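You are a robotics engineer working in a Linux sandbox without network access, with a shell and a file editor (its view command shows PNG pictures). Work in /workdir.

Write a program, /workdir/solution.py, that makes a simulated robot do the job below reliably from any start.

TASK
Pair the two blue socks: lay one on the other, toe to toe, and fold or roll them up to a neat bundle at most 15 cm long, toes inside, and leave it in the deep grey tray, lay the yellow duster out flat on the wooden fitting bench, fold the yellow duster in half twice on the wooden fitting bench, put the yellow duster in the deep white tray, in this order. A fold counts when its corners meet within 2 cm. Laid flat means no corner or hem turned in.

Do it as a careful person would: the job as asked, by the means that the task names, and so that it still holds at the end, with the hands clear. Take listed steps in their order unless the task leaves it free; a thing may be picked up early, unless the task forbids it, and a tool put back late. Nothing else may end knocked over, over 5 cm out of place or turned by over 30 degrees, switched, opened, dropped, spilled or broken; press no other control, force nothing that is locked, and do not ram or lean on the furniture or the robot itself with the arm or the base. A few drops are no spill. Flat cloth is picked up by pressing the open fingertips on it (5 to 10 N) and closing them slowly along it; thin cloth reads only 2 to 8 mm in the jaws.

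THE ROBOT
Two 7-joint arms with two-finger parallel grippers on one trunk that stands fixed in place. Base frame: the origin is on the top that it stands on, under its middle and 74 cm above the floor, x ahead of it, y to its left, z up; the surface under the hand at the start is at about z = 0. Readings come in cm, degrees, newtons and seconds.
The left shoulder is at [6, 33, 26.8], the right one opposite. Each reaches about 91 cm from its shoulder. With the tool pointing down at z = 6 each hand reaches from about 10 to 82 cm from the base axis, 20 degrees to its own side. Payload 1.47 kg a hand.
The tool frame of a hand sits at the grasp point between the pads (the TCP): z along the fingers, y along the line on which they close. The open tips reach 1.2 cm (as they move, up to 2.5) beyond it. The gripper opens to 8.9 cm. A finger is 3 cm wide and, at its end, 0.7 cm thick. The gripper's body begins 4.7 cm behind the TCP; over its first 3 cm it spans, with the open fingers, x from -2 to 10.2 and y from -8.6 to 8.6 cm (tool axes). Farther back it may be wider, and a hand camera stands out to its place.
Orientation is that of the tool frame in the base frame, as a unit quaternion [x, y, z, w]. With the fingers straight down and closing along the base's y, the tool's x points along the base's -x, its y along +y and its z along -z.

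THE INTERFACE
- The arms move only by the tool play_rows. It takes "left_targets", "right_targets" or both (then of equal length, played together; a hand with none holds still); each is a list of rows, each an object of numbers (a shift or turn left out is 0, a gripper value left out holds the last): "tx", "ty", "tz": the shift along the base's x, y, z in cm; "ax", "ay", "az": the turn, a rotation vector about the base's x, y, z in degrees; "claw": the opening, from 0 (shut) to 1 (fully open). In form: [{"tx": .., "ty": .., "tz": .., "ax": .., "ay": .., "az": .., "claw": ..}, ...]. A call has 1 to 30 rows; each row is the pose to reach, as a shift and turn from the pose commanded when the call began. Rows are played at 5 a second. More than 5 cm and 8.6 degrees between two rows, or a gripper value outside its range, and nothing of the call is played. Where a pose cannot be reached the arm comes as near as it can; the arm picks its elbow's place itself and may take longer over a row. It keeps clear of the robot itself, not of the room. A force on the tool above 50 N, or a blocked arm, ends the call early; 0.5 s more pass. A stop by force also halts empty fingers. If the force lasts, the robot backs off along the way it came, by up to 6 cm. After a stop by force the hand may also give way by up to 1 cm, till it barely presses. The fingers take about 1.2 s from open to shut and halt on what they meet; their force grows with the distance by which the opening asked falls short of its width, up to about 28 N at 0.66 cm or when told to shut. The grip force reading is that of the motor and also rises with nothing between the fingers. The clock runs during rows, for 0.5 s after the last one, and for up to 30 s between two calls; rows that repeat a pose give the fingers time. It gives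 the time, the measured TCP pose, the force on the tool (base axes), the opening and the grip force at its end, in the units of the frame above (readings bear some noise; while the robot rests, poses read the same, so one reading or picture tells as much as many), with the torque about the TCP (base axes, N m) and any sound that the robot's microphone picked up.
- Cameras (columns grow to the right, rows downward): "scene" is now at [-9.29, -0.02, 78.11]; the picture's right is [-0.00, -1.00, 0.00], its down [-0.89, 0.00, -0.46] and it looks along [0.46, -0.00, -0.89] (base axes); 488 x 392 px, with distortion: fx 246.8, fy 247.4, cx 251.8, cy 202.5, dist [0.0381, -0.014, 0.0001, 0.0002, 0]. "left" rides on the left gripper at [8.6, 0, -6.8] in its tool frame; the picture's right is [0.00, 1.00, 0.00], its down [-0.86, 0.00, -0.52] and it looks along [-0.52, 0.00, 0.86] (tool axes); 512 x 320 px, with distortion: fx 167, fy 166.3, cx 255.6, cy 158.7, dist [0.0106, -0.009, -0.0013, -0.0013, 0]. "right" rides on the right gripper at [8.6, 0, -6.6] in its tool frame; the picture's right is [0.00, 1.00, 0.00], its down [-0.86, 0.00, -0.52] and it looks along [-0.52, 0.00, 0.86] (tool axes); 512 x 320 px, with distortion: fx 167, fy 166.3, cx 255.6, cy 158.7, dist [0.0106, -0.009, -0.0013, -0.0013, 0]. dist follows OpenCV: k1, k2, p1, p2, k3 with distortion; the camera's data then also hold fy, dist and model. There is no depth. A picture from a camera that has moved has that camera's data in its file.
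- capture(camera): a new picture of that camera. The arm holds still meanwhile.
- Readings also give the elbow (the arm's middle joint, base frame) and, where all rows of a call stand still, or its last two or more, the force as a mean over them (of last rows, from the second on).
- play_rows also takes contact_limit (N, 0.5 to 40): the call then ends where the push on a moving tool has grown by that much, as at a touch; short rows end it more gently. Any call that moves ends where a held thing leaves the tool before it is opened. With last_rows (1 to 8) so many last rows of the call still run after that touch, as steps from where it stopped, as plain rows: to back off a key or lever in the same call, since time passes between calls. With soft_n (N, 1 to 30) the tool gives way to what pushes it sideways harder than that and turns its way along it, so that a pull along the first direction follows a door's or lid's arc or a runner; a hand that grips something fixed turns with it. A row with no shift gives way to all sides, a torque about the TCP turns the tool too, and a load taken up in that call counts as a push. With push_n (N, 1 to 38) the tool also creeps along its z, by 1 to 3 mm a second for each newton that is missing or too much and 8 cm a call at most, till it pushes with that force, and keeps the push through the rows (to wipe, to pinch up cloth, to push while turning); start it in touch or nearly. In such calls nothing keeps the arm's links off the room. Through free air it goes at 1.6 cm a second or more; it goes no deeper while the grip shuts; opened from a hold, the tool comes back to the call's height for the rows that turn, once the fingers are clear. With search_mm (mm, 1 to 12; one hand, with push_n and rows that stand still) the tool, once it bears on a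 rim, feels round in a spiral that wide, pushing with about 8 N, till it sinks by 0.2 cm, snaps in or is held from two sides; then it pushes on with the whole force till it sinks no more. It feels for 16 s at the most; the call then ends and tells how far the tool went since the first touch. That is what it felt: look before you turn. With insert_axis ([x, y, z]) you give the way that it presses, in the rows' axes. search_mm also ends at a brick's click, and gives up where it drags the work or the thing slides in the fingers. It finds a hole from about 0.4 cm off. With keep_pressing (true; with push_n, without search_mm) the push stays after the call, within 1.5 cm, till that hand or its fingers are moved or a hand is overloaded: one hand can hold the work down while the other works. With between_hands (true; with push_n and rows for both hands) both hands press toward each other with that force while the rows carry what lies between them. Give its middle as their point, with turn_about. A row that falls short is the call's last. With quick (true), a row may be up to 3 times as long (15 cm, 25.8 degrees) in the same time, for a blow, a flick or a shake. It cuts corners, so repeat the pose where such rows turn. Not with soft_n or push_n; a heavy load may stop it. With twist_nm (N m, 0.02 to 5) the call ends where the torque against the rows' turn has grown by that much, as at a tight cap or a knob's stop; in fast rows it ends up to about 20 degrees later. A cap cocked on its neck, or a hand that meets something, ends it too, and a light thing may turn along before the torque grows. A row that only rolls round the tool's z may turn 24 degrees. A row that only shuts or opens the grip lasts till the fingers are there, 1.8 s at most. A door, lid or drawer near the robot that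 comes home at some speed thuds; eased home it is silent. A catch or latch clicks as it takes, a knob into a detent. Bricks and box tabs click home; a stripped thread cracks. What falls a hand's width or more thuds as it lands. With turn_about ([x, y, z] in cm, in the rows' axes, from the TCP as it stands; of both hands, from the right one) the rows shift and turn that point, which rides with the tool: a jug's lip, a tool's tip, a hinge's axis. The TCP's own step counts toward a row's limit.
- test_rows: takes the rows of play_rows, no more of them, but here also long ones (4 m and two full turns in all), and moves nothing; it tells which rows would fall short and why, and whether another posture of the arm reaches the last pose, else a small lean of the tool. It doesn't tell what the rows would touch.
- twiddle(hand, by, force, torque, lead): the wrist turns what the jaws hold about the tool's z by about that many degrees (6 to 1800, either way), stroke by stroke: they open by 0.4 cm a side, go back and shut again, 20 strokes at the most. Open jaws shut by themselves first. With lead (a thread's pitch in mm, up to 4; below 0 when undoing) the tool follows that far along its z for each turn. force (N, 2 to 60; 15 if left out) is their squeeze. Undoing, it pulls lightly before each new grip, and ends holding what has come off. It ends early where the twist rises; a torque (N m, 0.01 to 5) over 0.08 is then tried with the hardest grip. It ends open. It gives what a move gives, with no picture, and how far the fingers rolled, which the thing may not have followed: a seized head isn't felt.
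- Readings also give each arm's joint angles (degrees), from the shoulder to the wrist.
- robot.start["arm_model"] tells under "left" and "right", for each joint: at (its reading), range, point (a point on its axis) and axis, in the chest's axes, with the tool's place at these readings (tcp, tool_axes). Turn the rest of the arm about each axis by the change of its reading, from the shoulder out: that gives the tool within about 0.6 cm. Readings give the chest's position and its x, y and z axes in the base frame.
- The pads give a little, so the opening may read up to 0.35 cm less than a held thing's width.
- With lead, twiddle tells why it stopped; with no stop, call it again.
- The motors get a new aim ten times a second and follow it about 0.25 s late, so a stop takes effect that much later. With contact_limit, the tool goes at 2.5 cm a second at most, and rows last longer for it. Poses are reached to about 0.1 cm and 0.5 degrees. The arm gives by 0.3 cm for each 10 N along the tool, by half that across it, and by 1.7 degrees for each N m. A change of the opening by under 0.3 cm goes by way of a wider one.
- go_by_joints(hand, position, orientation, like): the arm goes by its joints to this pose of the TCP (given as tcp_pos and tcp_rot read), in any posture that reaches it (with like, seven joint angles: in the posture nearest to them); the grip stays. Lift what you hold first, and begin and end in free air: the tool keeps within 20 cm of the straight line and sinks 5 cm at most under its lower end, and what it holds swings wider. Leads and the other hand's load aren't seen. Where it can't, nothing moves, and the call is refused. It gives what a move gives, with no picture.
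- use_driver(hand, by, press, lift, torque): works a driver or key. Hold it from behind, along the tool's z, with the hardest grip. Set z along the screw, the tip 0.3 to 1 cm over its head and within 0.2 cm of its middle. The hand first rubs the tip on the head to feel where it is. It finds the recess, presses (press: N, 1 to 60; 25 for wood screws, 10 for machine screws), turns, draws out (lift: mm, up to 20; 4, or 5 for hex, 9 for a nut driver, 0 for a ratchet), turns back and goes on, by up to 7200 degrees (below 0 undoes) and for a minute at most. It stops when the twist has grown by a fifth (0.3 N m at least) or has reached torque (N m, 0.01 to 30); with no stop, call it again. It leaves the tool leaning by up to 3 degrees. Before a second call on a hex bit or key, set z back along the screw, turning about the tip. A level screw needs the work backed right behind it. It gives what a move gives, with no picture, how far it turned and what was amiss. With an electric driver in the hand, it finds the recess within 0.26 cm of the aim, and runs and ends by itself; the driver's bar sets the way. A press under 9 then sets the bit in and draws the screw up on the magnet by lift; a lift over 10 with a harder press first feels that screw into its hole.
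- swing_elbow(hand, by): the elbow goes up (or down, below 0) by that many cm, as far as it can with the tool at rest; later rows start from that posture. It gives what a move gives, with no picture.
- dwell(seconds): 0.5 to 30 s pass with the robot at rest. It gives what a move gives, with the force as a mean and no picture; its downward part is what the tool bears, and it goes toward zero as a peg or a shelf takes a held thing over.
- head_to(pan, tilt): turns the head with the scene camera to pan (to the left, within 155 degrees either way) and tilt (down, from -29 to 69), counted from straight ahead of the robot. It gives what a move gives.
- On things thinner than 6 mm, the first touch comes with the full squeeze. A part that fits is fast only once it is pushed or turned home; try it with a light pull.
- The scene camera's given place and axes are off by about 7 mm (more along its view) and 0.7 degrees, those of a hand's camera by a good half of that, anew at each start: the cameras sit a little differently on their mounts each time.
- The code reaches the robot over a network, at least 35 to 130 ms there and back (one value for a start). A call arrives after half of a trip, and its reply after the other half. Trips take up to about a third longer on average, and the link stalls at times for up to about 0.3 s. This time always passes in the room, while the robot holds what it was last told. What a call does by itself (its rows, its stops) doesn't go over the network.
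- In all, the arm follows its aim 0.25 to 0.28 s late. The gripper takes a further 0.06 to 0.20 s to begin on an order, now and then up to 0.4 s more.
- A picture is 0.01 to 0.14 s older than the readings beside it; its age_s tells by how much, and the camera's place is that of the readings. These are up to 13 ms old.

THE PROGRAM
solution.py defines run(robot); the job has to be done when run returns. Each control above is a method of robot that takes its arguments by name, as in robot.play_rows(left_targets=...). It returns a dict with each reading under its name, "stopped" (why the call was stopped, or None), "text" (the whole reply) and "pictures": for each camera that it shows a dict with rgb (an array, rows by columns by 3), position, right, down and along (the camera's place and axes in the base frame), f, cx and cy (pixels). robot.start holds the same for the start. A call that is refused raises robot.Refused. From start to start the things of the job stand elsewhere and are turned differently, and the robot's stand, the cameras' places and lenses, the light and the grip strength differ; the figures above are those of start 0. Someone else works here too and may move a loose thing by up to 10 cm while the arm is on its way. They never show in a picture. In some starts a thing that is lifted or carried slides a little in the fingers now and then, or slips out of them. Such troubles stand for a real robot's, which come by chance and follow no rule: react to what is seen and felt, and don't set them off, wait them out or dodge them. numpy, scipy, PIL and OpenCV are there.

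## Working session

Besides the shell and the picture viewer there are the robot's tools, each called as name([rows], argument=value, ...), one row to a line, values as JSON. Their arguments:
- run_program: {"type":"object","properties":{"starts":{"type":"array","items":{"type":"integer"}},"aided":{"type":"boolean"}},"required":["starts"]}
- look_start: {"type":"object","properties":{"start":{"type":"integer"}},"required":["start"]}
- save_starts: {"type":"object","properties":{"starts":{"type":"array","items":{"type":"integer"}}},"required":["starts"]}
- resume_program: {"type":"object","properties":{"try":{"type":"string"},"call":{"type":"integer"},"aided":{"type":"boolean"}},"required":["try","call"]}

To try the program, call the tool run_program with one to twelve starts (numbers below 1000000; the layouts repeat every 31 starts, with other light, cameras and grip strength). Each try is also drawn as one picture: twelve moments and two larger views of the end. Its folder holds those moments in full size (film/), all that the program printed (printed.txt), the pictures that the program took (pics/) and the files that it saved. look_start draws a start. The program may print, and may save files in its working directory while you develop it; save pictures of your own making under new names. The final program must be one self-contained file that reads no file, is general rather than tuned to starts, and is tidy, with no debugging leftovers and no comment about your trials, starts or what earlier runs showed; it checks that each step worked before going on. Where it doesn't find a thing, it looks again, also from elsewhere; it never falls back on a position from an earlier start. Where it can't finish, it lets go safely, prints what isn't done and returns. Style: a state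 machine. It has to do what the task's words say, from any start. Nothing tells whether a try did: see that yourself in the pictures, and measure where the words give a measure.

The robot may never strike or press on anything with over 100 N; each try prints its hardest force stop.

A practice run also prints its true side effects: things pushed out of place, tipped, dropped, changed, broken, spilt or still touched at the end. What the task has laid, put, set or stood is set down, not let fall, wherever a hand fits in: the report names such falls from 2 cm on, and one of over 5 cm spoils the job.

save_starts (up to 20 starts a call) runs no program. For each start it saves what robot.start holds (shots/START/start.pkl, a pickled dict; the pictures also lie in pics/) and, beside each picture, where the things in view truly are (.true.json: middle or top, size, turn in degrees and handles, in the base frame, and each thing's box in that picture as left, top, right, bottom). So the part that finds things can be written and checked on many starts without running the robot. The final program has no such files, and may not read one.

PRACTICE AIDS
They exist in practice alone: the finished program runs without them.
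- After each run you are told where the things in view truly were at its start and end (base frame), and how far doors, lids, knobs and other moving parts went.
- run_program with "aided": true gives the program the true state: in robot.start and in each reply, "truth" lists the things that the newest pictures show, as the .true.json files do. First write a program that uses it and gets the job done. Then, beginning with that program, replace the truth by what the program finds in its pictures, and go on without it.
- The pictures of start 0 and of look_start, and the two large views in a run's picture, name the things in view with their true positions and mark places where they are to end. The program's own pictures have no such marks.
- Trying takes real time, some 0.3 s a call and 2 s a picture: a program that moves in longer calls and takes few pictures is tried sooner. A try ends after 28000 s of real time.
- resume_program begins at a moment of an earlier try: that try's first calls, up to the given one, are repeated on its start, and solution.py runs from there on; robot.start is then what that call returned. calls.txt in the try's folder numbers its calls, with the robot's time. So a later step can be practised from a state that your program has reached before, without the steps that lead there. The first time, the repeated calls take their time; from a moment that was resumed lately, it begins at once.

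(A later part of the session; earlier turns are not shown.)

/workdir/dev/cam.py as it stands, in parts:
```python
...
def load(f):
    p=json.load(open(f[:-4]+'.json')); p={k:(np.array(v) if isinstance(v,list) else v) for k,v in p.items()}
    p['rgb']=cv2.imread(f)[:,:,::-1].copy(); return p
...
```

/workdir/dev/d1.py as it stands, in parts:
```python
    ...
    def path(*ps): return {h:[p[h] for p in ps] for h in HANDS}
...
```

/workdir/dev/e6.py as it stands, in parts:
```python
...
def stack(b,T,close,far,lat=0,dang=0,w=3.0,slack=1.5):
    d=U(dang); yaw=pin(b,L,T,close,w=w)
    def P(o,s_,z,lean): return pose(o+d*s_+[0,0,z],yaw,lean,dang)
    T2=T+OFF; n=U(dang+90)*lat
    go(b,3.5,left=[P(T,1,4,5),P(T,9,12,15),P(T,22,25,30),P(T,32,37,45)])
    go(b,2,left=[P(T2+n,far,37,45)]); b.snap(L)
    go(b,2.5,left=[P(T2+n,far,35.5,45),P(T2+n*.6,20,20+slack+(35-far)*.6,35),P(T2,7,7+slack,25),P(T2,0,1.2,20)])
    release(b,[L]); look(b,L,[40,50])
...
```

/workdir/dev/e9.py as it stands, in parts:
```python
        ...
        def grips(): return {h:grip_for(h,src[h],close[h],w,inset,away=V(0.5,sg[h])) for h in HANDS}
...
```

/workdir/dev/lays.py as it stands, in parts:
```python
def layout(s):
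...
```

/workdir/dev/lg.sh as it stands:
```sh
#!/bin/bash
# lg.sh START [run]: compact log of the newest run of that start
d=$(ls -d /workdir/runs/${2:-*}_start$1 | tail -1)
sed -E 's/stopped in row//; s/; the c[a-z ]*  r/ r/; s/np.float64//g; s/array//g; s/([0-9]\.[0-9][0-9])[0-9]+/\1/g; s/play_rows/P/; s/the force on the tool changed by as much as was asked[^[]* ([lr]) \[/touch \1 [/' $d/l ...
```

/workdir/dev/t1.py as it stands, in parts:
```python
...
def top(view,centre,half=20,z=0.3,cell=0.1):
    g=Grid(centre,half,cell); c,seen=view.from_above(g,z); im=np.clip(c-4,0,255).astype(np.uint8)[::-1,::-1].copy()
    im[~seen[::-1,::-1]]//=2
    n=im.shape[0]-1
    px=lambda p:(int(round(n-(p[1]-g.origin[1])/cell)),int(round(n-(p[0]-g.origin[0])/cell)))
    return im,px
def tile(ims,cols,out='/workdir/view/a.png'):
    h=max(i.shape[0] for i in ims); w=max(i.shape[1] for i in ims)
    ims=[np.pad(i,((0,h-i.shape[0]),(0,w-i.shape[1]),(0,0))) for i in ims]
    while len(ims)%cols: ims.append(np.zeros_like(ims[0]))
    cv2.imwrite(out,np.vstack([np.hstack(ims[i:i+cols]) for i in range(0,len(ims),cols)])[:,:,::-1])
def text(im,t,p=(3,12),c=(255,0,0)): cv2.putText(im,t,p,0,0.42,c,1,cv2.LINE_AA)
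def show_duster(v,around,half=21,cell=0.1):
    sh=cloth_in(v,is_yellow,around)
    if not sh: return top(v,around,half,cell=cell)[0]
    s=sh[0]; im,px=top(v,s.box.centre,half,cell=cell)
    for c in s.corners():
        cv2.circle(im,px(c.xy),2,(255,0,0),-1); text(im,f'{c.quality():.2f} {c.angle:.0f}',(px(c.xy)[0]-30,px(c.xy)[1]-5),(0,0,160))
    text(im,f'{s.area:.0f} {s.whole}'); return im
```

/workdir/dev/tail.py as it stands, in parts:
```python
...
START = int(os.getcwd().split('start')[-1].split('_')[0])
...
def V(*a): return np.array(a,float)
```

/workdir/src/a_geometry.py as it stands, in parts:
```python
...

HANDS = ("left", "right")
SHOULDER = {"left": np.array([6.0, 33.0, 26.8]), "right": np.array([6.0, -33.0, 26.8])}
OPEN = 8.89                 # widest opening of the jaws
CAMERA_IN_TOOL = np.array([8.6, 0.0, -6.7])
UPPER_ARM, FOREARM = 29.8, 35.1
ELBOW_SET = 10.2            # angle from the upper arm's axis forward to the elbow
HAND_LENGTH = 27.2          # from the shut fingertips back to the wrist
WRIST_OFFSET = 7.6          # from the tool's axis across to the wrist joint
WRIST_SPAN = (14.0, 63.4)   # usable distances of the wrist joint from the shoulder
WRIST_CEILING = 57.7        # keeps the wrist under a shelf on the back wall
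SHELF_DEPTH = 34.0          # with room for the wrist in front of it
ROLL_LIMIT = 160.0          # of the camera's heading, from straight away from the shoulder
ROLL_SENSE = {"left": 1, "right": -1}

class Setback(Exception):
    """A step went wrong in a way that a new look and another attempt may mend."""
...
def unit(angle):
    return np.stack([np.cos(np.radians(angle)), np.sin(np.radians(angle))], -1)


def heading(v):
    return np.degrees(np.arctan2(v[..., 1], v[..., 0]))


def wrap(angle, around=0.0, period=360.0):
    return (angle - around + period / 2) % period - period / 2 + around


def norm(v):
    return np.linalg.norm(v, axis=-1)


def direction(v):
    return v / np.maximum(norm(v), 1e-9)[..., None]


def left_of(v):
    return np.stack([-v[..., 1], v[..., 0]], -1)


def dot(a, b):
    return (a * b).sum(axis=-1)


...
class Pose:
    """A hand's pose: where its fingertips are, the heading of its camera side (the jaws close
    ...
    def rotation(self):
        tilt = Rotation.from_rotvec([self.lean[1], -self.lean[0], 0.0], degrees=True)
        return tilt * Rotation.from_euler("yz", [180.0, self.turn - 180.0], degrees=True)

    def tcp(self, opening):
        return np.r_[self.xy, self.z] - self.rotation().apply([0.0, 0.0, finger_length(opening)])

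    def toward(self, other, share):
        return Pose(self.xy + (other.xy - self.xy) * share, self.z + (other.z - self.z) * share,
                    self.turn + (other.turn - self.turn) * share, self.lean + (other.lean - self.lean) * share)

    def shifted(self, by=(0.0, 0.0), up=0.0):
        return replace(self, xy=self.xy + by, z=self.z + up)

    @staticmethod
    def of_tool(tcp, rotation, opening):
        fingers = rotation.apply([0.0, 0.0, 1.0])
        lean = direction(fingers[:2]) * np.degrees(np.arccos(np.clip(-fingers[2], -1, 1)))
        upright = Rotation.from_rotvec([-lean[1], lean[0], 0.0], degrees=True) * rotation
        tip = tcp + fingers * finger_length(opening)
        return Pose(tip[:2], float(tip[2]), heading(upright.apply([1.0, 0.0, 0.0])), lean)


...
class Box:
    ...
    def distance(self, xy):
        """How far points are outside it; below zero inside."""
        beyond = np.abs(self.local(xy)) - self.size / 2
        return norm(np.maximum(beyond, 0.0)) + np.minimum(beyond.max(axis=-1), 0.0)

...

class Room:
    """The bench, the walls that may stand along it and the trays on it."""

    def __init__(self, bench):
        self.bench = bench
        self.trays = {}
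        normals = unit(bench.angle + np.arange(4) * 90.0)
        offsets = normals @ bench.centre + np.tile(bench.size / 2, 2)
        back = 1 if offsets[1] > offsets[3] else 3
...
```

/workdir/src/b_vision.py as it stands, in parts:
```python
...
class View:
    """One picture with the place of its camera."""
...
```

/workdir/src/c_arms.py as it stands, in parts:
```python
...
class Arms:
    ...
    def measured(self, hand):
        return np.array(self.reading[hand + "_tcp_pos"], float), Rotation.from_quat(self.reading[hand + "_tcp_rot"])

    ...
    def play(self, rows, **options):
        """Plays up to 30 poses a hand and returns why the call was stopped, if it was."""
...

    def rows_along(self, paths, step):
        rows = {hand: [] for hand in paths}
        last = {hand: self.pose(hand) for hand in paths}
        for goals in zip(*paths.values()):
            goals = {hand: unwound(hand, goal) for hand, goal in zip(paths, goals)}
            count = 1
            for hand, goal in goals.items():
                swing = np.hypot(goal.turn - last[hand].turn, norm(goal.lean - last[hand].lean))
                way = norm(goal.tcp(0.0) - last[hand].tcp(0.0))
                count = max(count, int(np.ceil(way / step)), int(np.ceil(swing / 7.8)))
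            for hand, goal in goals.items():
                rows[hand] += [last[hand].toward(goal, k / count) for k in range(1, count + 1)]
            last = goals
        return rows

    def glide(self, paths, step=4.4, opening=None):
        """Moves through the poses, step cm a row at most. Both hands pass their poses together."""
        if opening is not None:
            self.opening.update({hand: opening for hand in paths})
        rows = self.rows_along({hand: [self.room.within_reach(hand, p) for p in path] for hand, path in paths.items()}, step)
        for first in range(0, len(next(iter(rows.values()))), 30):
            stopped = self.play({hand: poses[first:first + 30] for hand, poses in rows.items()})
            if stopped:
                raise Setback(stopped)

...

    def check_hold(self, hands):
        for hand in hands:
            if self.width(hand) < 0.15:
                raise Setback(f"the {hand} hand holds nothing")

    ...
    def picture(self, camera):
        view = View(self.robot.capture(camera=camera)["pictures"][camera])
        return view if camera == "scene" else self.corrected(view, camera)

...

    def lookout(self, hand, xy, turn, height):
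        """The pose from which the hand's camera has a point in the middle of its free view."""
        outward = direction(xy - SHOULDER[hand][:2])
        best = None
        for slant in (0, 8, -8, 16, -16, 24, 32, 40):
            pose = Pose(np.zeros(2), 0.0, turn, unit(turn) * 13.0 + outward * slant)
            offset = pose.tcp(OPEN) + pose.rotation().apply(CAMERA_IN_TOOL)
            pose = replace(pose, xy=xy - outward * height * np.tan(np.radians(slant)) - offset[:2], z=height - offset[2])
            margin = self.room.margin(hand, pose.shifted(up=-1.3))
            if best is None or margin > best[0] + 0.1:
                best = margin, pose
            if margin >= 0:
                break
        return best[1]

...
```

```bash
cd /workdir; cat > dev/lc.sh <<'EOF'
#!/bin/bash
# lc.sh START [run]: log without captures, truth, elbows and joints
W=400 /workdir/dev/lg.sh $1 $2 | grep -v "capture\|     T" | sed -E 's/ E\[[^]]*\] J\[[^]]*\]//g; s/ r[0-9]+ t[0-9.]+//; s/ +/ /g; s/Pose//g; s/, lean=\(\[0\., 0\.\]\)//g' | cut -c1-${C:-170}
EOF
chmod +x dev/lc.sh; dev/lc.sh 38 | sed -n 14,60p; grep -h SETBACK runs/016_*/log.txt | cut -c1-110 | sed -E 's/row [0-9]+//' | sort | uniq -c
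```

```text
[11] P 14 l [49.95,-15.98,3.44] F[-0.4,-0.8,-0.3] w0.38 g27.5
[12] P 1 l [49.95,-15.99,3.44] F[-0.1,0.2,-0.1] w3.5 g0.0
[13] P 4 l [49.94,-16.0,11.39] F[-1.1,0.3,-0.1] w3.5 g0.0
== look0
[14] P 10 l [42.04,-12.0,29.58] F[0.4,0.5,0.3] w8.87 g0.0
area 489 False Box(centre=([55.15, -3.38]), angle=98.14, size=([28.13, 24.58])) [([44.8, -18.5], 0.98, 87), ([64.6, 5.2], 0.0, 143), ([61.5, 11.3], 0.52, 85), ([47.9, 9.9
pair 0.45 [41.78 8.16] [ 44.76 -18.49]
[16] P 10 l [42.11,4.71,8.08] F[-0.5,1.0,-0.1] w8.87 g0.0 r [44.24,-15.23,8.34] F[-0.6,0.2,-0.8] w8.89 g0.0
refine left [-0.23 0.33] 0.72
refine right [-0.04 -0.45] 0.97
[19] P 3 l [43.27,7.2,7.07] F[0.0,-0.2,-0.1] w5.49 g0.0 r [46.11,-17.29,7.3] F[0.7,0.0,0.5] w5.47 g0.0
[20] P 2 l [43.22,7.17,3.42] F[0.0,0.1,-0.7] w5.49 g0.0 r [46.15,-17.29,3.55] F[0.8,-0.1,0.2] w5.47 g0.1
[21] P 4 4 (left hand): touch l [43.28,7.11,2.53] F[-0.6,-0.5,3.1] w5.49 g0.2
[22] P 4 4 (right hand): touch r [46.16,-17.3,2.6] F[0.9,0.0,2.2] w5.51 g0.7
[23] P 1 l [43.56,6.77,2.85] F[4.0,-6.4,4.0] w0.79 g6.6 r [46.34,-16.83,2.85] F[1.4,5.1,6.4] w1.9 g2.9
flip True
lay dir [1. 0.] {'left': (-45.00), 'right': (45.00)} {'left': (xy=([43.37, 7.17]), z=0.0, turn=(54.04)), 'right': (xy=([ 46.24, -17.28]), z=0.0, turn=(-42.50))}
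[24] P 16 l [26.47,-0.37,32.64] F[0.0,-2.2,-0.3] w0.66 g12.2 r [26.35,-23.38,32.44] F[-0.7,2.9,0.8] w0.13 g28.3
[25] P 22 3 (right hand): the held thing left the tool; the commanded pose is now the l [26.4,0.07,32.45] F[-0.1,-0.6,-0.1] w0.66 g11.4 r [26.44,-23.87,32.44] F[-0.7,0.1,
SETBACK 3 (right hand): the held thing left the tool; the commanded pose is now the measured one
[26] P 1 l [26.41,0.07,32.46] F[-0.1,0.4,-0.3] w4.02 g0.1 r [26.43,-23.89,32.35] F[-0.2,-0.3,0.4] w3.99 g0.1
[27] P 4 l [26.53,0.03,40.42] F[-0.3,-0.3,0.1] w4.02 g0.1 r [26.37,-23.95,40.44] F[0.0,0.6,-0.5] w3.99 g0.2
[28] P 16 r [29.86,-38.02,21.2] F[0.4,-0.4,0.6] w8.84 g0.0
== look1
[29] P 12 l [42.25,-11.74,29.57] F[-0.7,-0.7,-0.6] w8.88 g0.1
area 253 False Box(centre=([25.72, -1.83]), angle=7.22, size=([22.19, 14.78])) [([35.5, -6.2], 0.97, 86), ([36.6, 2.1], 0.13, 116)]
Traceback (most recent call last):
 File "solution.py", line 634, in run
 try: main(r)
 ~~~~^^^
 File "solution.py", line 745, in main
 s=prelude(r,A,P,C); cs=square(s); sg=dict(left=1,right=-1)
 File "solution.py", line 735, in prelude
 try: spread(A,s,C,V(1,0),P)
 ~~~~~~^^^^^^^^^^^^^^^^
 File "solution.py", line 675, in spread
 a,b=pair(s); e=direction(a.xy-b.xy); cs=dict(left=a,right=b); sg=dict(left=1,right=-1)
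 ~~~~^^^
 File "solution.py", line 673, in pair
 log('pair',best[0],best[1].xy,best[2].xy); return best[1:]
 ~~~~^^^
TypeError: 'NoneType' object is not subscriptable

end Tue Dec 22 06:53:35 2026
      1 SETBACK stopped in  (left hand): the force on the tool passed its limit at 52 N (the readings are from a
      3 SETBACK stopped in  (left hand): the held thing left the tool; the commanded pose is now the measured on
      1 SETBACK stopped in  (right hand): the force on the tool passed its limit at 51 N (the readings are from 
      1 SETBACK stopped in  (right hand): the force on the tool passed its limit at 57 N (the readings are from 
      1 SETBACK stopped in  (right hand): the force on the tool passed its limit at 64 N (the readings are from 
      2 SETBACK stopped in  (right hand): the held thing left the tool; the commanded pose is now the measured o
      6 SETBACK stopped in  (right hand): the held thing left the tool; the commanded pose is now the measured on
      2 SETBACK the left hand fell short
```

```bash
cd /workdir; cat >> dev/t1.py <<'EOF'
import pickle
def pv(f):
    d=pickle.load(open(f,'rb')); v=View.__new__(View); v.__dict__.update(d); v.rgb=v.rgb.astype(np.float32); v.blocked=np.unpackbits(d['blocked'])[:v.rgb.shape[0]*v.rgb.shape[1]].reshape(v.rgb.shape[:2])>0; return v
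def views(start,pat,run='*'):
    d=sorted(glob.glob(f'/workdir/runs/{run}_start{start}'))[-1]; return sorted(glob.glob(f'{d}/views/{pat}.pkl'))
EOF
cat > dev/v_look.py <<'EOF'
exec(open('/workdir/dev/t1.py').read())
import os
pat=sys.argv[1]; ims=[]; cols=int(sys.argv[2])
for s in sys.argv[3:]:
    row=[]; seen=set()
    for f in views(s,pat):
        n=os.path.basename(f)[:-4].split('_')[2]
        if n in seen: continue
        seen.add(n); v=pv(f); c=v.position[:2]+v.axes[2,:2]*0
        im=show_duster(v,c,half=22,cell=0.18); text(im,f'{s} {n}',(3,im.shape[0]-5)); row.append(im)
    ims+=row[:cols]+[np.zeros_like(row[0])]*(cols-len(row))
tile(ims,cols*(2 if cols<=3 else 1))
EOF
python dev/v_look.py '*left_look*' 3 7 38 69 100 131 162 224 255 286 348
```

```text
(no output)
```

View /workdir/view/a.png

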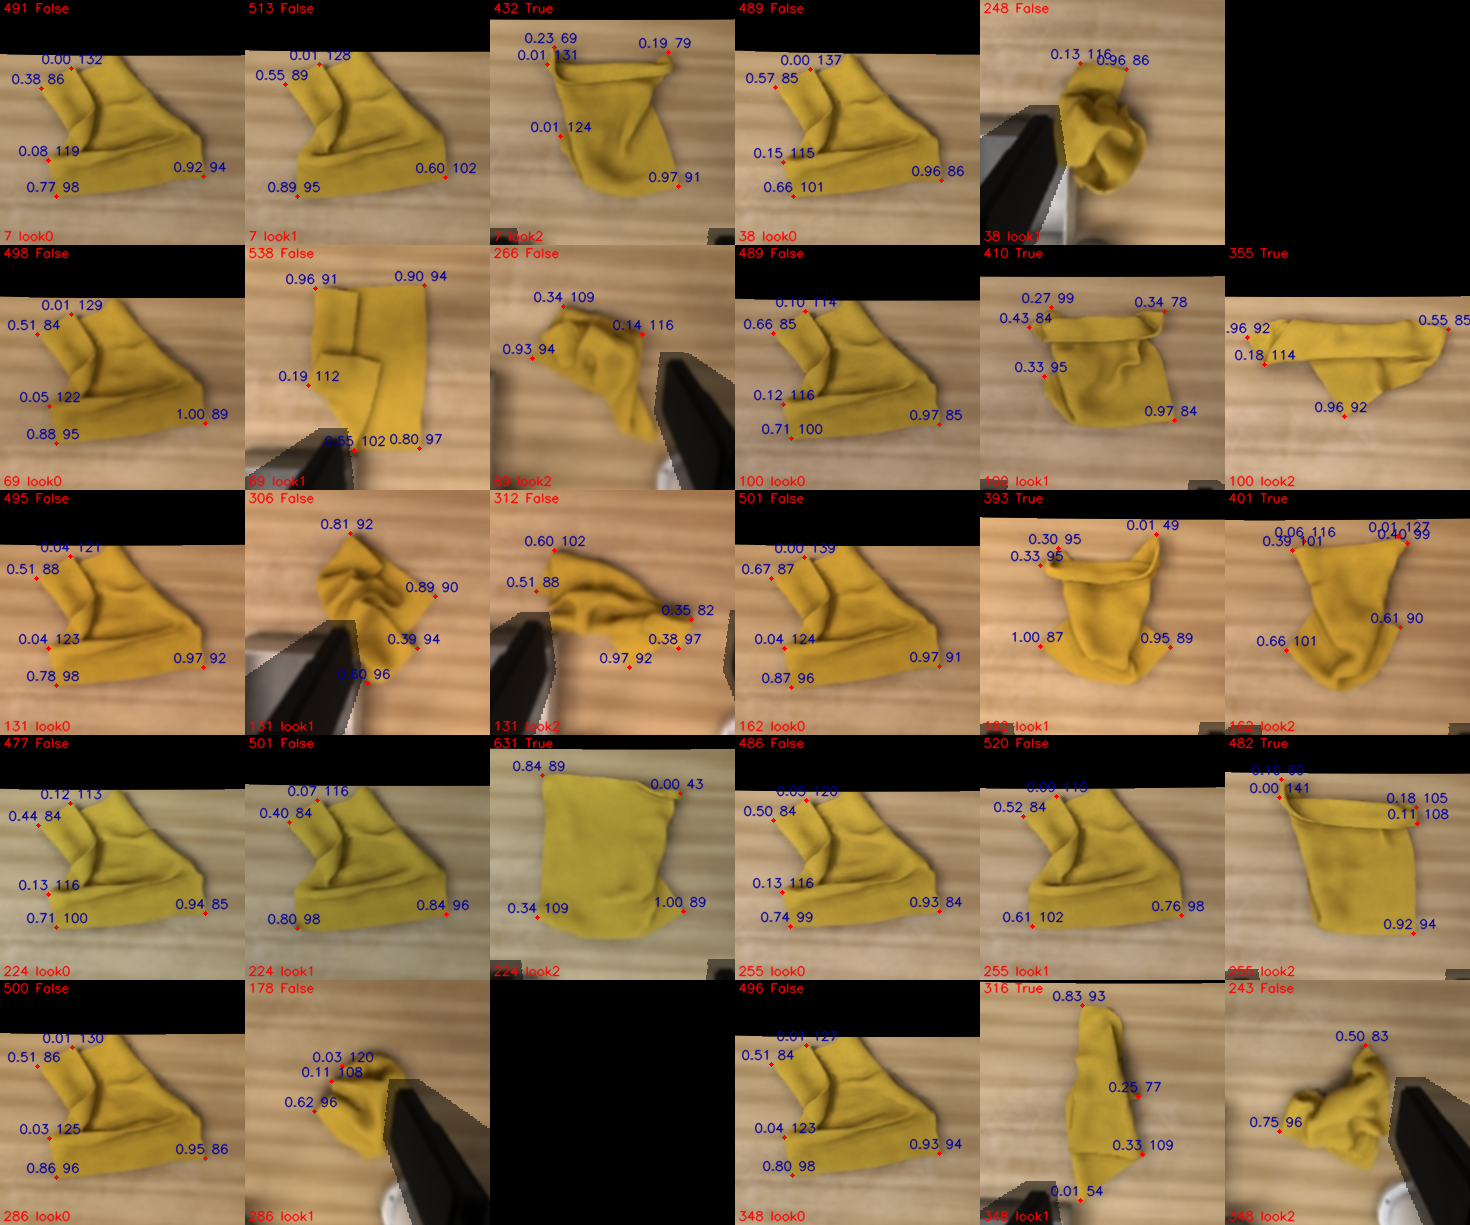

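```bash
cd /workdir; for s in 69 131 317; do dev/lc.sh $s | grep -B5 -m1 "passed its limit" | cut -c1-150; echo; done; dev/lc.sh 224 | sed -n '/look1/,/look2/p' | cut -c1-140; grep -h RES runs/016_*/log.txt | cut -c5- | python -c "
import sys,json
R=[json.loads(l) for l in sys.stdin]
for r in sorted([r for r in R if r['q0']>0.5],key=lambda r:(r['idx'],r['dr'],r['w'],r['inset'])): print(*[r[k] for k in 'idx dr w inset slow h k q0 f0 f1 w0 w1 q1 moved'.split()])"
```

```text
[35] P 4 4 (right hand): touch r [54.01,-7.63,2.64] F[-0.3,-0.4,1.9] w5.23 g0.1
[36] P 1 l [53.81,6.41,3.12] F[0.6,-2.5,4.6] w0.59 g11.4 r [53.9,-7.23,2.81] F[-1.8,4.4,5.5] w0.64 g12.4
flip False
lay dir [1. 0.] {'left': (135.0), 'right': (-135.0)} {'left': (xy=([53.88, 6.71]), z=0.0, turn=(135.57)), 'right': (xy=([53.99, -7.67]), z=0.0, turn=(
[37] P 30 l [33.92,-2.46,26.94] F[0.3,0.1,-0.6] w0.47 g22.8 r [34.06,-15.35,26.79] F[-0.7,-0.8,-0.6] w0.51 g22.7
[38] P 26 14 (right hand): the force on the tool passed its limit at 51 N (the readin l [31.58,-3.4,29.24] F[-0.4,-1.5,0.5] w0.47 g23.1 r [29.85,-17.1

[34] P 4 3 (left hand): touch l [43.96,4.35,2.98] F[-0.7,-0.4,0.7] w5.21 g0.5
[35] P 4 4 (right hand): touch r [33.65,-8.71,2.59] F[0.2,-0.5,1.3] w5.25 g0.5
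[36] P 1 l [43.64,3.8,3.06] F[-4.3,-2.9,7.8] w0.57 g28.4 r [33.88,-8.14,2.86] F[2.2,5.0,3.5] w0.82 g4.5
flip False
lay dir [1. 0.] {'left': (135.00), 'right': (225.00)} {'left': (xy=([43.78, 4.15]), z=0.0, turn=(99.77)), 'right': (xy=([33.63, -8.62]), z=0.0, turn=(
[37] P 30 28 (right hand): the force on the tool passed its limit at 57 N (the readin l [33.21,-2.36,26.97] F[-1.3,-5.0,0.3] w0.47 g27.5 r [27.54,-14.

[34] P 4 3 (left hand): touch l [43.48,5.3,2.93] F[-0.4,0.0,3.4] w5.22 g0.2
[35] P 4 4 (right hand): touch r [34.33,-7.85,2.78] F[0.2,0.2,1.3] w5.18 g0.0
[36] P 1 l [43.23,4.85,3.04] F[-4.0,-2.6,8.8] w0.65 g10.4 r [34.46,-7.55,2.87] F[2.2,5.2,5.4] w0.68 g4.6
flip False
lay dir [1. 0.] {'left': (135.00), 'right': (224.99)} {'left': (xy=([43.34, 5.15]), z=0.0, turn=(103.66)), 'right': (xy=([34.27, -7.89]), z=0.0, turn=
[37] P 30 28 (right hand): the force on the tool passed its limit at 64 N (the readin l [33.27,-1.91,26.75] F[-0.5,-1.7,-0.7] w0.45 g27.6 r [27.66,-14

== look1
[28] P 10 l [42.0,-12.04,29.44] F[0.4,-0.1,0.2] w8.86 g0.1
area 501 False Box(centre=([54.17, -3.21]), angle=94.95, size=([27.44, 25.06])) [([43.8, -17.5], 0.82, 97), ([64.3, 5.7], 0.07, 116), ([60.5
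pair 0.48 [41.38 9.47] [ 43.84 -17.5 ]
[30] P 10 l [41.11,5.95,7.89] F[0.4,0.3,0.8] w8.86 g0.1 r [43.43,-13.87,7.93] F[0.0,0.0,0.0] w8.88 g0.1
refine left [-0.06 -0.35] 0.74
refine right [-0. -0.44] 0.85
[33] P 3 l [42.9,7.27,6.76] F[-0.1,0.3,0.0] w6.2 g0.0 r [45.4,-16.06,6.86] F[0.6,-0.2,0.0] w6.19 g0.1
[34] P 2 l [42.86,7.27,3.1] F[-0.1,1.3,-0.5] w6.2 g0.0 r [45.37,-16.04,3.09] F[0.1,0.0,-0.2] w6.19 g0.0
[35] P 4 4 (left hand): touch l [42.83,7.32,2.45] F[0.1,-0.9,2.1] w6.2 g0.6
[36] P 4 4 (right hand): touch r [45.37,-16.04,2.51] F[0.1,-0.4,1.5] w6.19 g0.2
[37] P 1 l [43.25,6.62,2.86] F[1.6,-8.6,4.0] w0.66 g22.8 r [45.67,-15.39,2.8] F[0.4,7.4,8.0] w0.51 g16.9
flip True
lay dir [1. 0.] {'left': (-45.00), 'right': (45.0)} {'left': (xy=([43.08, 7.2 ]), z=0.0, turn=(42.58)), 'right': (xy=([ 45.5 , -15.95]), z=0
[38] P 14 l [26.21,-2.31,32.93] F[0.3,-32.5,0.2] w1.18 g27.5 r [26.5,-21.94,32.32] F[-0.2,33.1,0.6] w0.69 g22.6
[39] P 28 3 (left hand): touch l [26.07,-2.5,33.06] F[0.2,-7.5,-1.5] w0.51 g16.1 r [26.5,-21.84,32.37] F[-0.5,8.3,0.9] w0.49 g17.0
taut True 19.11
== hang
[40] P 1 l [26.54,-2.7,32.33] F[0.2,-3.8,-0.6] w0.41 g27.9 r [26.44,-21.32,32.34] F[0.5,3.6,-0.2] w0.4 g28.2
[42] P 19 l [59.57,-2.88,3.62] F[-0.3,-2.6,1.1] w0.41 g27.7 r [59.51,-21.27,3.78] F[-1.8,2.8,0.1] w0.4 g28.2
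[43] P 1 l [59.72,-2.57,2.95] F[-0.4,0.1,0.1] w6.71 g0.1 r [59.54,-21.44,3.2] F[-0.3,-0.6,0.4] w6.66 g0.1
[44] P 3 l [61.78,-0.55,2.95] F[-0.2,-0.5,0.8] w6.76 g0.9 r [61.66,-23.63,3.1] F[0.2,0.7,0.2] w6.66 g0.1
[45] P 4 l [61.76,-0.43,10.97] F[0.7,0.1,0.5] w6.76 g0.0 r [61.57,-23.59,11.08] F[0.1,-0.4,-0.4] w6.66 g0.0
[46] P 14 r [30.01,-38.25,21.18] F[0.2,-0.9,-0.1] w8.84 g0.1
== look2
0 along 3 -0.3 0 left 0 0.52 12.0 12.8 0.69 0.38 0.13 0.2
1 along 3 -0.3 0 right 0 0.93 6.1 7.6 0.47 0.47 0.97 2.2
1 along 4 -0.3 0 right 0 0.77 6.0 8.3 0.45 0.46 0.92 1.7
1 along 4 0.6 0 right 0 0.93 11.1 11.0 0.57 0.49 0.5 1.5
1 along 6 -1.2 0 right 0 0.83 11.6 30.9 0.73 0.48 0.77 1.8
1 along 6 -0.3 0 right 0 0.77 7.3 7.8 0.67 0.67 0.98 1.3
1 diag 3 0.6 0 right 0 0.94 8.7 6.5 0.43 0.43 0.72 1.6
1 diag 4 -1.2 0 right 0 0.75 5.4 10.4 0.63 0.54 0.14 1.0
2 along 3 -0.3 1 right 11 0.51 7.8 17.4 0.33 0.21 0.73 0.9
2 along 3 0.6 1 right 11 0.76 10.3 10.6 0.55 0.03 0.76 0.7
2 along 4 -1.2 1 right 5 0.65 7.8 13.1 0.62 0.62 0.88 0.8
2 along 4 -0.3 0 right 7 0.53 6.6 10.7 1.09 0.88 0.77 0.5
2 along 5 -0.3 1 right 11 0.73 6.7 11.0 0.68 0.49 0.57 0.7
2 diag 3 -1.2 1 right 5 0.82 7.6 7.3 0.21 0.21 0.68 2.0
2 diag 3 -0.3 1 left 3 0.51 6.3 6.1 0.63 0.25 0.54 1.1
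2 diag 3 0.6 0 right 7 0.75 6.1 11.2 0.66 0.45 0.16 1.0
2 diag 4 -1.2 1 right 5 0.88 7.2 9.5 0.64 0.17 0.69 1.2
2 diag 4 -0.3 1 right 11 0.62 7.7 10.2 0.74 0.0 0.56 1.4
2 diag 4 0.6 1 right 5 0.68 8.8 29.7 1.84 0.42 0.75 2.4
2 diag 5 -1.2 0 right 7 0.74 8.1 10.6 0.41 0.41 0.06 0.7
2 diag 5 -0.3 1 right 5 0.88 7.7 21.7 0.29 0.25 0.95 1.7
2 diag 5 0.6 1 right 5 0.75 10.1 23.1 0.7 0.54 0.82 1.2
2 diag 6 -1.2 1 right 5 0.98 5.2 6.1 0.44 0.4 0.87 1.3
2 diag 6 -0.3 1 right 5 0.88 7.2 8.1 0.5 0.5 0.96 1.4
3 along 3 -0.3 1 left 11 0.87 7.9 10.0 0.68 0.5 0.95 2.9
3 along 3 0.6 1 left 11 0.9 9.6 9.9 0.75 0.6 0.95 0.4
3 along 4 -1.2 1 left 5 0.8 5.2 7.4 0.71 0.41 0.93 1.7
3 along 4 -0.3 0 left 7 0.94 7.2 7.8 0.42 0.39 0.99 1.7
3 along 4 0.6 0 left 7 0.82 7.5 5.9 0.43 0.43 1.0 2.7
3 along 5 -1.2 0 left 7 0.91 6.4 9.1 0.74 0.43 1.0 2.2
3 along 5 0.6 1 left 3 0.66 5.5 8.4 1.04 0.7 0.39 0.6
3 along 6 -0.3 1 left 3 0.61 0.9 0.7 0.49 0.49 0.5 2.0
3 along 6 0.6 1 left 3 0.6 3.6 5.5 1.17 1.09 0.59 1.4
3 diag 3 -1.2 1 left 5 0.93 6.2 4.6 0.24 0.24 0.91 1.6
3 diag 3 -1.2 0 left 7 0.96 4.3 6.9 0.19 0.19 0.85 0.8
3 diag 3 0.6 0 left 7 0.95 7.0 4.7 0.36 0.36 0.97 1.7
3 diag 4 -1.2 1 left 5 0.94 4.4 6.1 0.24 0.24 0.94 1.0
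3 diag 4 -0.3 1 left 3 0.57 6.4 7.8 0.59 0.45 0.42 0.9
3 diag 4 -0.3 1 left 11 0.97 9.0 10.4 0.63 0.52 0.37 1.9
3 diag 4 0.6 1 left 5 0.93 4.7 5.9 0.78 0.76 0.79 1.0
3 diag 5 -1.2 0 left 7 0.99 5.8 4.7 0.4 0.4 0.92 1.6
3 diag 5 -0.3 1 left 5 0.99 4.1 5.1 0.86 0.49 0.86 0.3
3 diag 5 -0.3 0 left 7 0.97 5.6 6.6 1.37 0.39 0.87 1.2
3 diag 5 0.6 1 left 5 0.98 7.2 3.9 0.86 0.86 0.99 1.5
3 diag 6 -1.2 1 left 5 0.89 4.1 4.5 0.55 0.55 0.75 1.2
3 diag 6 -1.2 0 left 7 0.99 4.1 5.9 0.46 0.46 0.94 1.9
3 diag 6 -0.3 1 left 5 0.74 4.9 4.8 0.58 0.58 0.87 0.9
```

```bash
cd /workdir; python - <<'EOF'
p='src/a_geometry.py'; s=open(p).read()
i=s.index("class Room:")
s=s[:i]+'''class Balls:
    """Balls that cover something. Their centres may have leading axes, for many places at once."""

    def __init__(self, centres, radii):
        self.centres, self.radii = np.asarray(centres, float), np.asarray(radii, float)

    def gap(self, other):
        apart = norm(self.centres[..., :, None, :] - other.centres[..., None, :, :])
        return (apart - self.radii[:, None] - other.radii).min(axis=(-1, -2))

    def pooled(self):
        """All of its places as one set of balls."""
        return Balls(self.centres.reshape(-1, 3), np.resize(self.radii, self.centres.size // 3))


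class Arm(Balls):
    """An arm at a pose, taken to hold its elbow straight up. The pose's fields may be arrays."""
    WRIST, HAND = slice(4, 6), slice(6, 9)

    def __init__(self, hand, pose):
        def raised(xy, z):
            xy, z = np.broadcast_arrays(xy, np.asarray(z)[..., None])
            return np.concatenate([xy, z[..., :1]], -1)

        shoulder = SHOULDER[hand]
        tilt = np.radians(norm(pose.lean))
        fingers = raised(direction(pose.lean) * np.sin(tilt)[..., None], -np.cos(tilt))
        tip = raised(pose.xy, pose.z)
        flange, body = tip - HAND_LENGTH * fingers, tip - 9.5 * fingers
        outward = raised(direction((flange - shoulder)[..., :2]), 0.0)
        wrist = flange - WRIST_OFFSET * direction(outward - fingers * dot(outward, fingers)[..., None])
        span = norm(wrist - shoulder)
        bend = np.arccos(np.clip((UPPER_ARM ** 2 + span ** 2 - FOREARM ** 2) / (2 * UPPER_ARM * span), -1, 1))
        slope = np.arctan2(dot(wrist - shoulder, outward), wrist[..., 2] - shoulder[2]) - bend
        upper_arm, elbow = (shoulder + length * raised(outward[..., :2] * np.sin(angle)[..., None], np.cos(angle))
                            for length, angle in ((15.5, slope - np.radians(ELBOW_SET)), (UPPER_ARM, slope)))
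        camera, across = raised(unit(pose.turn), 0.0), raised(unit(pose.turn + 90), 0.0)
        parts = [(upper_arm, 8.8), (elbow - raised(7.0 * left_of(outward), 0.0), 6.5),
                 ((2 * elbow + wrist) / 3, 6.0), ((elbow + 2 * wrist) / 3, 6.0), (wrist, 10.5), (flange, 7.5),
                 (body + 8.6 * camera, 4.5), (body + 3.0 * across, 5.0), (body - 3.0 * across, 5.0)]
        super().__init__(np.stack(np.broadcast_arrays(*(part[0] for part in parts)), -2), [part[1] for part in parts])
        self.stretch = WRIST_SPAN[1] - span
        self.roll = pose.turn - heading(outward)
        self.limits = np.minimum(np.minimum(span - WRIST_SPAN[0], self.stretch), (ROLL_LIMIT - np.abs(self.roll)) / 3)


class Room:
    """The bench, the walls that may stand along it and the trays on it."""

    def __init__(self, bench):
        self.bench = bench
        self.trays = {}
        normals = unit(bench.angle + np.arange(4) * 90.0)
        offsets = normals @ bench.centre + np.tile(bench.size / 2, 2)
        back = 1 if offsets[1] > offsets[3] else 3
        right_end = 0 if normals[0, 1] < normals[2, 1] else 2
        self.wall_normals, self.wall_offsets = normals[[back, right_end]], offsets[[back, right_end]]

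    def off_obstacles(self, xy):
        """How far points of the bench top are from the trays and the robot's own feet."""
        feet = [norm(xy - foot[:2]) - 7.5 for foot in (*SHOULDER.values(), np.zeros(2))]
        return np.min(feet + [tray.distance(xy) for tray in self.trays.values()], axis=0)

    def free(self, xy):
        """How far points are inside the clear part of the bench top."""
        return np.minimum(-self.bench.distance(xy), self.off_obstacles(xy))

    def margin(self, hand, pose):
        """The room, in cm, that an arm has left at poses to its own limits, the robot and the walls."""
        arm = Arm(hand, pose)
        xy, z = arm.centres[..., :2], arm.centres[..., 2]
        off_walls = self.wall_offsets - xy @ self.wall_normals.T
        margins = [off_walls.min(axis=-1) - arm.radii, norm(xy) - MAST - arm.radii,
                   3 * np.maximum(WRIST_CEILING - z, off_walls[..., 0] - SHELF_DEPTH)[..., Arm.WRIST],
                   *((norm(xy - base[:2]) - ARM_BASE - arm.radii)[..., Arm.HAND] for base in SHOULDER.values())]
        return np.minimum(np.concatenate(margins, -1).min(axis=-1), arm.limits)

    def leaning(self, hand, pose):
        """The least extra lean, away from the shoulder or toward it, that brings poses within
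        reach, and the margin that they have with it."""
        outward = direction(pose.xy - SHOULDER[hand][:2])
        best_lean, best = pose.lean + 0 * outward, self.margin(hand, pose)
        for extra in np.outer(np.arange(5.0, 41.0, 5.0), (1, -1)).ravel():
            if np.all(best >= 0):
                break
            lean = pose.lean + outward * extra
            margin = self.margin(hand, replace(pose, lean=lean))
            better = (best < 0) & (margin > best + 0.2) & (norm(lean) <= 55)
            best_lean, best = np.where(better[..., None], lean, best_lean), np.where(better, margin, best)
        return best_lean, best

    def within_reach(self, hand, pose):
        return replace(pose, lean=self.leaning(hand, pose)[0])


def unwound(hand, pose):
    """The same pose with its turn counted so that the wrist is not rolled past its stop."""
    return replace(pose, turn=pose.turn + wrap(Arm(hand, pose).roll) - Arm(hand, pose).roll)
'''
s=s.replace('''SHELF_DEPTH = 34.0          # with room for the wrist in front of it
''','''SHELF_DEPTH = 34.0          # with room for the wrist in front of it
ARM_BASE, MAST = 8.5, 4.0   # radii of the arms' bases and of the head's mast
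''')
s=s.replace('''        return Pose(self.xy + (other.xy - self.xy) * share, self.z + (other.z - self.z) * share,
                    self.turn + (other.turn - self.turn) * share, self.lean + (other.lean - self.lean) * share)
''','''        return Pose(self.xy + (other.xy - self.xy) * share, self.z + (other.z - self.z) * share,
                    self.turn + (other.turn - self.turn) * share, self.lean + (other.lean - self.lean) * share)

    def at(self, index):
        """One pose out of a pose whose fields are arrays."""
        shape = np.broadcast_shapes(self.xy.shape[:-1], np.shape(self.z), np.shape(self.turn))
        xy, lean = (np.broadcast_to(v, shape + (2,))[index] for v in (self.xy, self.lean))
        return Pose(xy, *(float(np.broadcast_to(v, shape)[index]) for v in (self.z, self.turn)), lean)
''')
s=s.replace('''    @staticmethod
    def of_tool(''','''    @staticmethod
    def stacked(poses):
        return Pose(*(np.array([getattr(pose, name) for pose in poses]) for name in ("xy", "z", "turn", "lean")))

    @staticmethod
    def of_tool(''')
s=s.replace('''HANDS = ("left", "right")
''','''HANDS = ("left", "right")
OTHER = {"left": "right", "right": "left"}
''')
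open(p,'w').write(s)

p='src/c_arms.py'; s=open(p).read()
a=s.index("    def rows_along("); b=s.index("    def glide(")
s=s[:a]+'''    def rows_along(self, paths, step):
        rows = {hand: [] for hand in paths}
        last = {hand: self.pose(hand) for hand in paths}
        for goals in zip(*paths.values()):
            goals = dict(zip(paths, goals))
            count = 1
            for hand, goal in goals.items():
                swing = np.hypot(goal.turn - last[hand].turn, norm(goal.lean - last[hand].lean))
                way = norm(goal.tcp(0.0) - last[hand].tcp(0.0))
                count = max(count, int(np.ceil(way / step)), int(np.ceil(swing / 7.8)))
            for hand, goal in goals.items():
                rows[hand] += [last[hand].toward(goal, k / count) for k in range(1, count + 1)]
            last = goals
        return rows

'''+s[b:]
a=s.index("    def glide("); b=s.index("    def check_hold(")
s=s[:a]+'''    def play_all(self, rows, **options):
        for first in range(0, len(next(iter(rows.values()))), 30):
            stopped = self.play({hand: poses[first:first + 30] for hand, poses in rows.items()}, **options)
            if stopped:
                return stopped
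        return None

    def glide(self, paths, step=4.4, opening=None):
        """Moves through the poses, step cm a row at most. Both hands pass their poses together."""
        if opening is not None:
            self.opening.update({hand: opening for hand in paths})
        paths = {hand: [self.room.within_reach(hand, pose) for pose in path] for hand, path in paths.items()}
        stopped = self.play_all(self.rows_along(paths, step))
        if stopped:
            raise Setback(stopped)

    def feel(self, goals, step, force):
        """Moves toward the goals until a hand meets that much resistance; tells whether one did."""
        stopped = self.play_all(self.rows_along({hand: [goal] for hand, goal in goals.items()}, step), contact_limit=force)
        if stopped and "as much as was asked" not in stopped:
            raise Setback(stopped)
        return bool(stopped)

    def route(self, hand, goal, height):
        """Poses that lead to the goal at a safe height: straight where there is room for that, else
        round the arm's own base. The hand has done turning before it arrives."""
        start, base = self.pose(hand), SHOULDER[hand][:2]
        if norm(goal.xy - start.xy) < 3:
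            height = min(height, max(start.z, goal.z))
        start = replace(start, z=float(np.clip(start.z, height, max(height, goal.z, 27.0))))
        path = [start]
        for share in (0.2, 0.4, 0.6, 0.8, 1.0):
            straight = start.toward(goal, share)
            straight = replace(straight, z=max(straight.z, height), turn=start.toward(goal, min(share / 0.8, 1)).turn)
            bearing, reach = ((1 - share) * of(start.xy - base) + share * of(goal.xy - base) for of in (heading, norm))
            rounded = replace(straight, xy=base + unit(bearing) * reach)
            path.append(max(straight, rounded, key=lambda pose: min(self.room.margin(hand, pose), 2.0)))
        return path + [goal]

    def swept(self, hand, path):
        """The arm at all places that it passes on a path."""
        return Arm(hand, Pose.stacked(self.rows_along({hand: [self.room.within_reach(hand, p) for p in path]}, 8.0)[hand]))

    def make_room(self, hand, balls):
        """Takes an idle hand out of the way of the balls, if it is in it."""
        now = self.pose(hand)
        if Arm(hand, now).gap(balls) > 2.5:
            return
        bearing, reach = (v.ravel() for v in np.meshgrid(np.arange(-80.0, 101.0, 8.0), np.arange(28.0, 70.0, 5.0)))
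        places = Pose(SHOULDER[hand][:2] + unit(bearing) * reach[:, None], 22.0, bearing + np.clip(Arm(hand, now).roll, -90, 90))
        other = Arm(OTHER[hand], self.pose(OTHER[hand]))
        on_the_way = np.min([Arm(hand, now.toward(places, share)).gap(other) for share in (0.3, 0.6, 1.0)], axis=0)
        score = (np.minimum(Arm(hand, places).gap(balls), 8.0) + 5 * np.minimum(self.room.margin(hand, places), 1.5)
                 + 5 * np.minimum(on_the_way, 2.0) - 0.06 * norm(places.xy - now.xy))
        self.glide({hand: self.route(hand, places.at(score.argmax()), 12.0)})

    def travel(self, goals, height=9.0, opening=None, then=()):
        """Takes hands to their goals. One hand alone first has the other make room, also for the
        poses that it will go to then."""
        routes = {hand: self.route(hand, goal, height) for hand, goal in goals.items()}
        if len(routes) == 1:
            (hand, route), = routes.items()
            self.make_room(OTHER[hand], self.swept(hand, route + list(then)).pooled())
        else:
            left, right = (Arm(hand, Pose.stacked(rows)) for hand, rows in self.rows_along(routes, 4.4).items())
            if left.gap(right).min() < min(left.gap(right)[-1] - 0.5, 1.0):
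                self.travel({"left": goals["left"]}, height, opening)
                routes = {"right": self.route("right", goals["right"], height)}
        self.glide(routes, opening=opening)

    def set_jaws(self, poses, opening, rows=1):
        self.opening.update({hand: opening for hand in poses})
        stopped = self.play({hand: [pose] * rows for hand, pose in poses.items()})
        if stopped:
            raise Setback(stopped)

    def pinch(self, grips, top=1.0):
        """Presses the open fingertips on cloth that is no higher than top and closes them along it."""
        self.glide({hand: [replace(grip, z=top + 0.3)] for hand, grip in grips.items()}, 3.0)
        pressed = {}
        for hand, grip in grips.items():
            self.feel({hand: replace(grip, z=-0.3)}, 0.4, 3.5)
            surface = Pose.of_tool(*self.measured(hand), self.opening[hand]).z
            pressed[hand] = replace(grip, z=max(surface - 0.45, 0.03))
        self.set_jaws(pressed, 0.0, rows=5)
        self.check_hold(grips)

'''+s[b:]
a=s.index("    def lookout("); 
s=s[:a]+'''    def lookout(self, xy, height, hands):
        """A hand and a pose from which its camera has a point in the middle of its free view."""
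        options = []
        for hand in hands:
            now, outward = self.pose(hand), direction(xy - SHOULDER[hand][:2])
            for slant in (0, 8, -8, 16, -16, 24, 32):
                for turn in heading(outward) + np.arange(-135.0, 136.0, 22.5):
                    pose = Pose(np.zeros(2), 0.0, turn, unit(turn) * 13.0 + outward * slant)
                    offset = pose.tcp(OPEN) + pose.rotation().apply(CAMERA_IN_TOOL)
                    pose = replace(pose, xy=xy - outward * height * np.tan(np.radians(slant)) - offset[:2], z=height - offset[2])
                    cost = (abs(slant) / 4 + abs(turn - now.turn) / 60 + norm(pose.xy - now.xy) / 40
                            - 5 * min(self.room.margin(hand, pose.shifted(up=-1.3)), 0.5))
                    options.append((cost, hand, pose))
        return min(options, key=lambda option: option[0])[1:]

    def look(self, xy, height=37.0, hands=HANDS):
        """A picture of the bench round a point, from above, with the other hand out of view."""
        hand, pose = self.lookout(np.asarray(xy, float), height, hands)
        way = self.swept(hand, self.route(hand, pose, 9.0)).pooled()
        self.make_room(OTHER[hand], Balls(np.vstack([way.centres, [[*xy, 0.0], [*xy, 15.0]]]), np.r_[way.radii, 26.0, 18.0]))
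        self.travel({hand: pose}, opening=OPEN)
        return self.picture(hand)
'''
open(p,'w').write(s)
EOF
cat > /tmp/t.py <<'EOF'
exec(open('/workdir/dev/t1.py').read()); exec(open('/workdir/dev/lays.py').read())
import time
R=layout(2); V=lambda *a:np.array(a,float)
for xy,z,t in(((22.2,1.6),14.6,155),((32,-5.8),14.7,135),((50.4,-28.6),14.8,95),((34.1,-4),30,135),((44,5),15,135),((55,-10),15,115)):
    p=Pose(V(*xy),z,t); a=Arm('right',p); print(R.margin('right',p).round(1),a.centres[1].round(0),a.roll.round())
P=Pose(np.random.rand(3000,2)*60,5.0,np.random.rand(3000)*90); t=time.time(); l,m=R.leaning('left',P); print(time.time()-t,l.shape,m.shape,P.at(3))
t=time.time()
for i in range(100): R.margin('left',P.at(i))
print(time.time()-t)
EOF
python /tmp/t.py
```

```text
-2.4 [ 12. -37.  57.] 90.0
-3.2 [ 10. -39.  57.] 89.0
-3.5 [ 12. -39.  56.] 89.0
-3.5 [  9. -40.  57.] 89.0
3.6 [ 20. -29.  54.] 90.0
2.3 [ 21. -34.  53.] 90.0
0.08922600746154785 (3000, 2) (3000,) Pose(xy=array([42.22,  7.71]), z=5.0, turn=9.772135797252663, lean=array([0., 0.]))
0.01643204689025879
```

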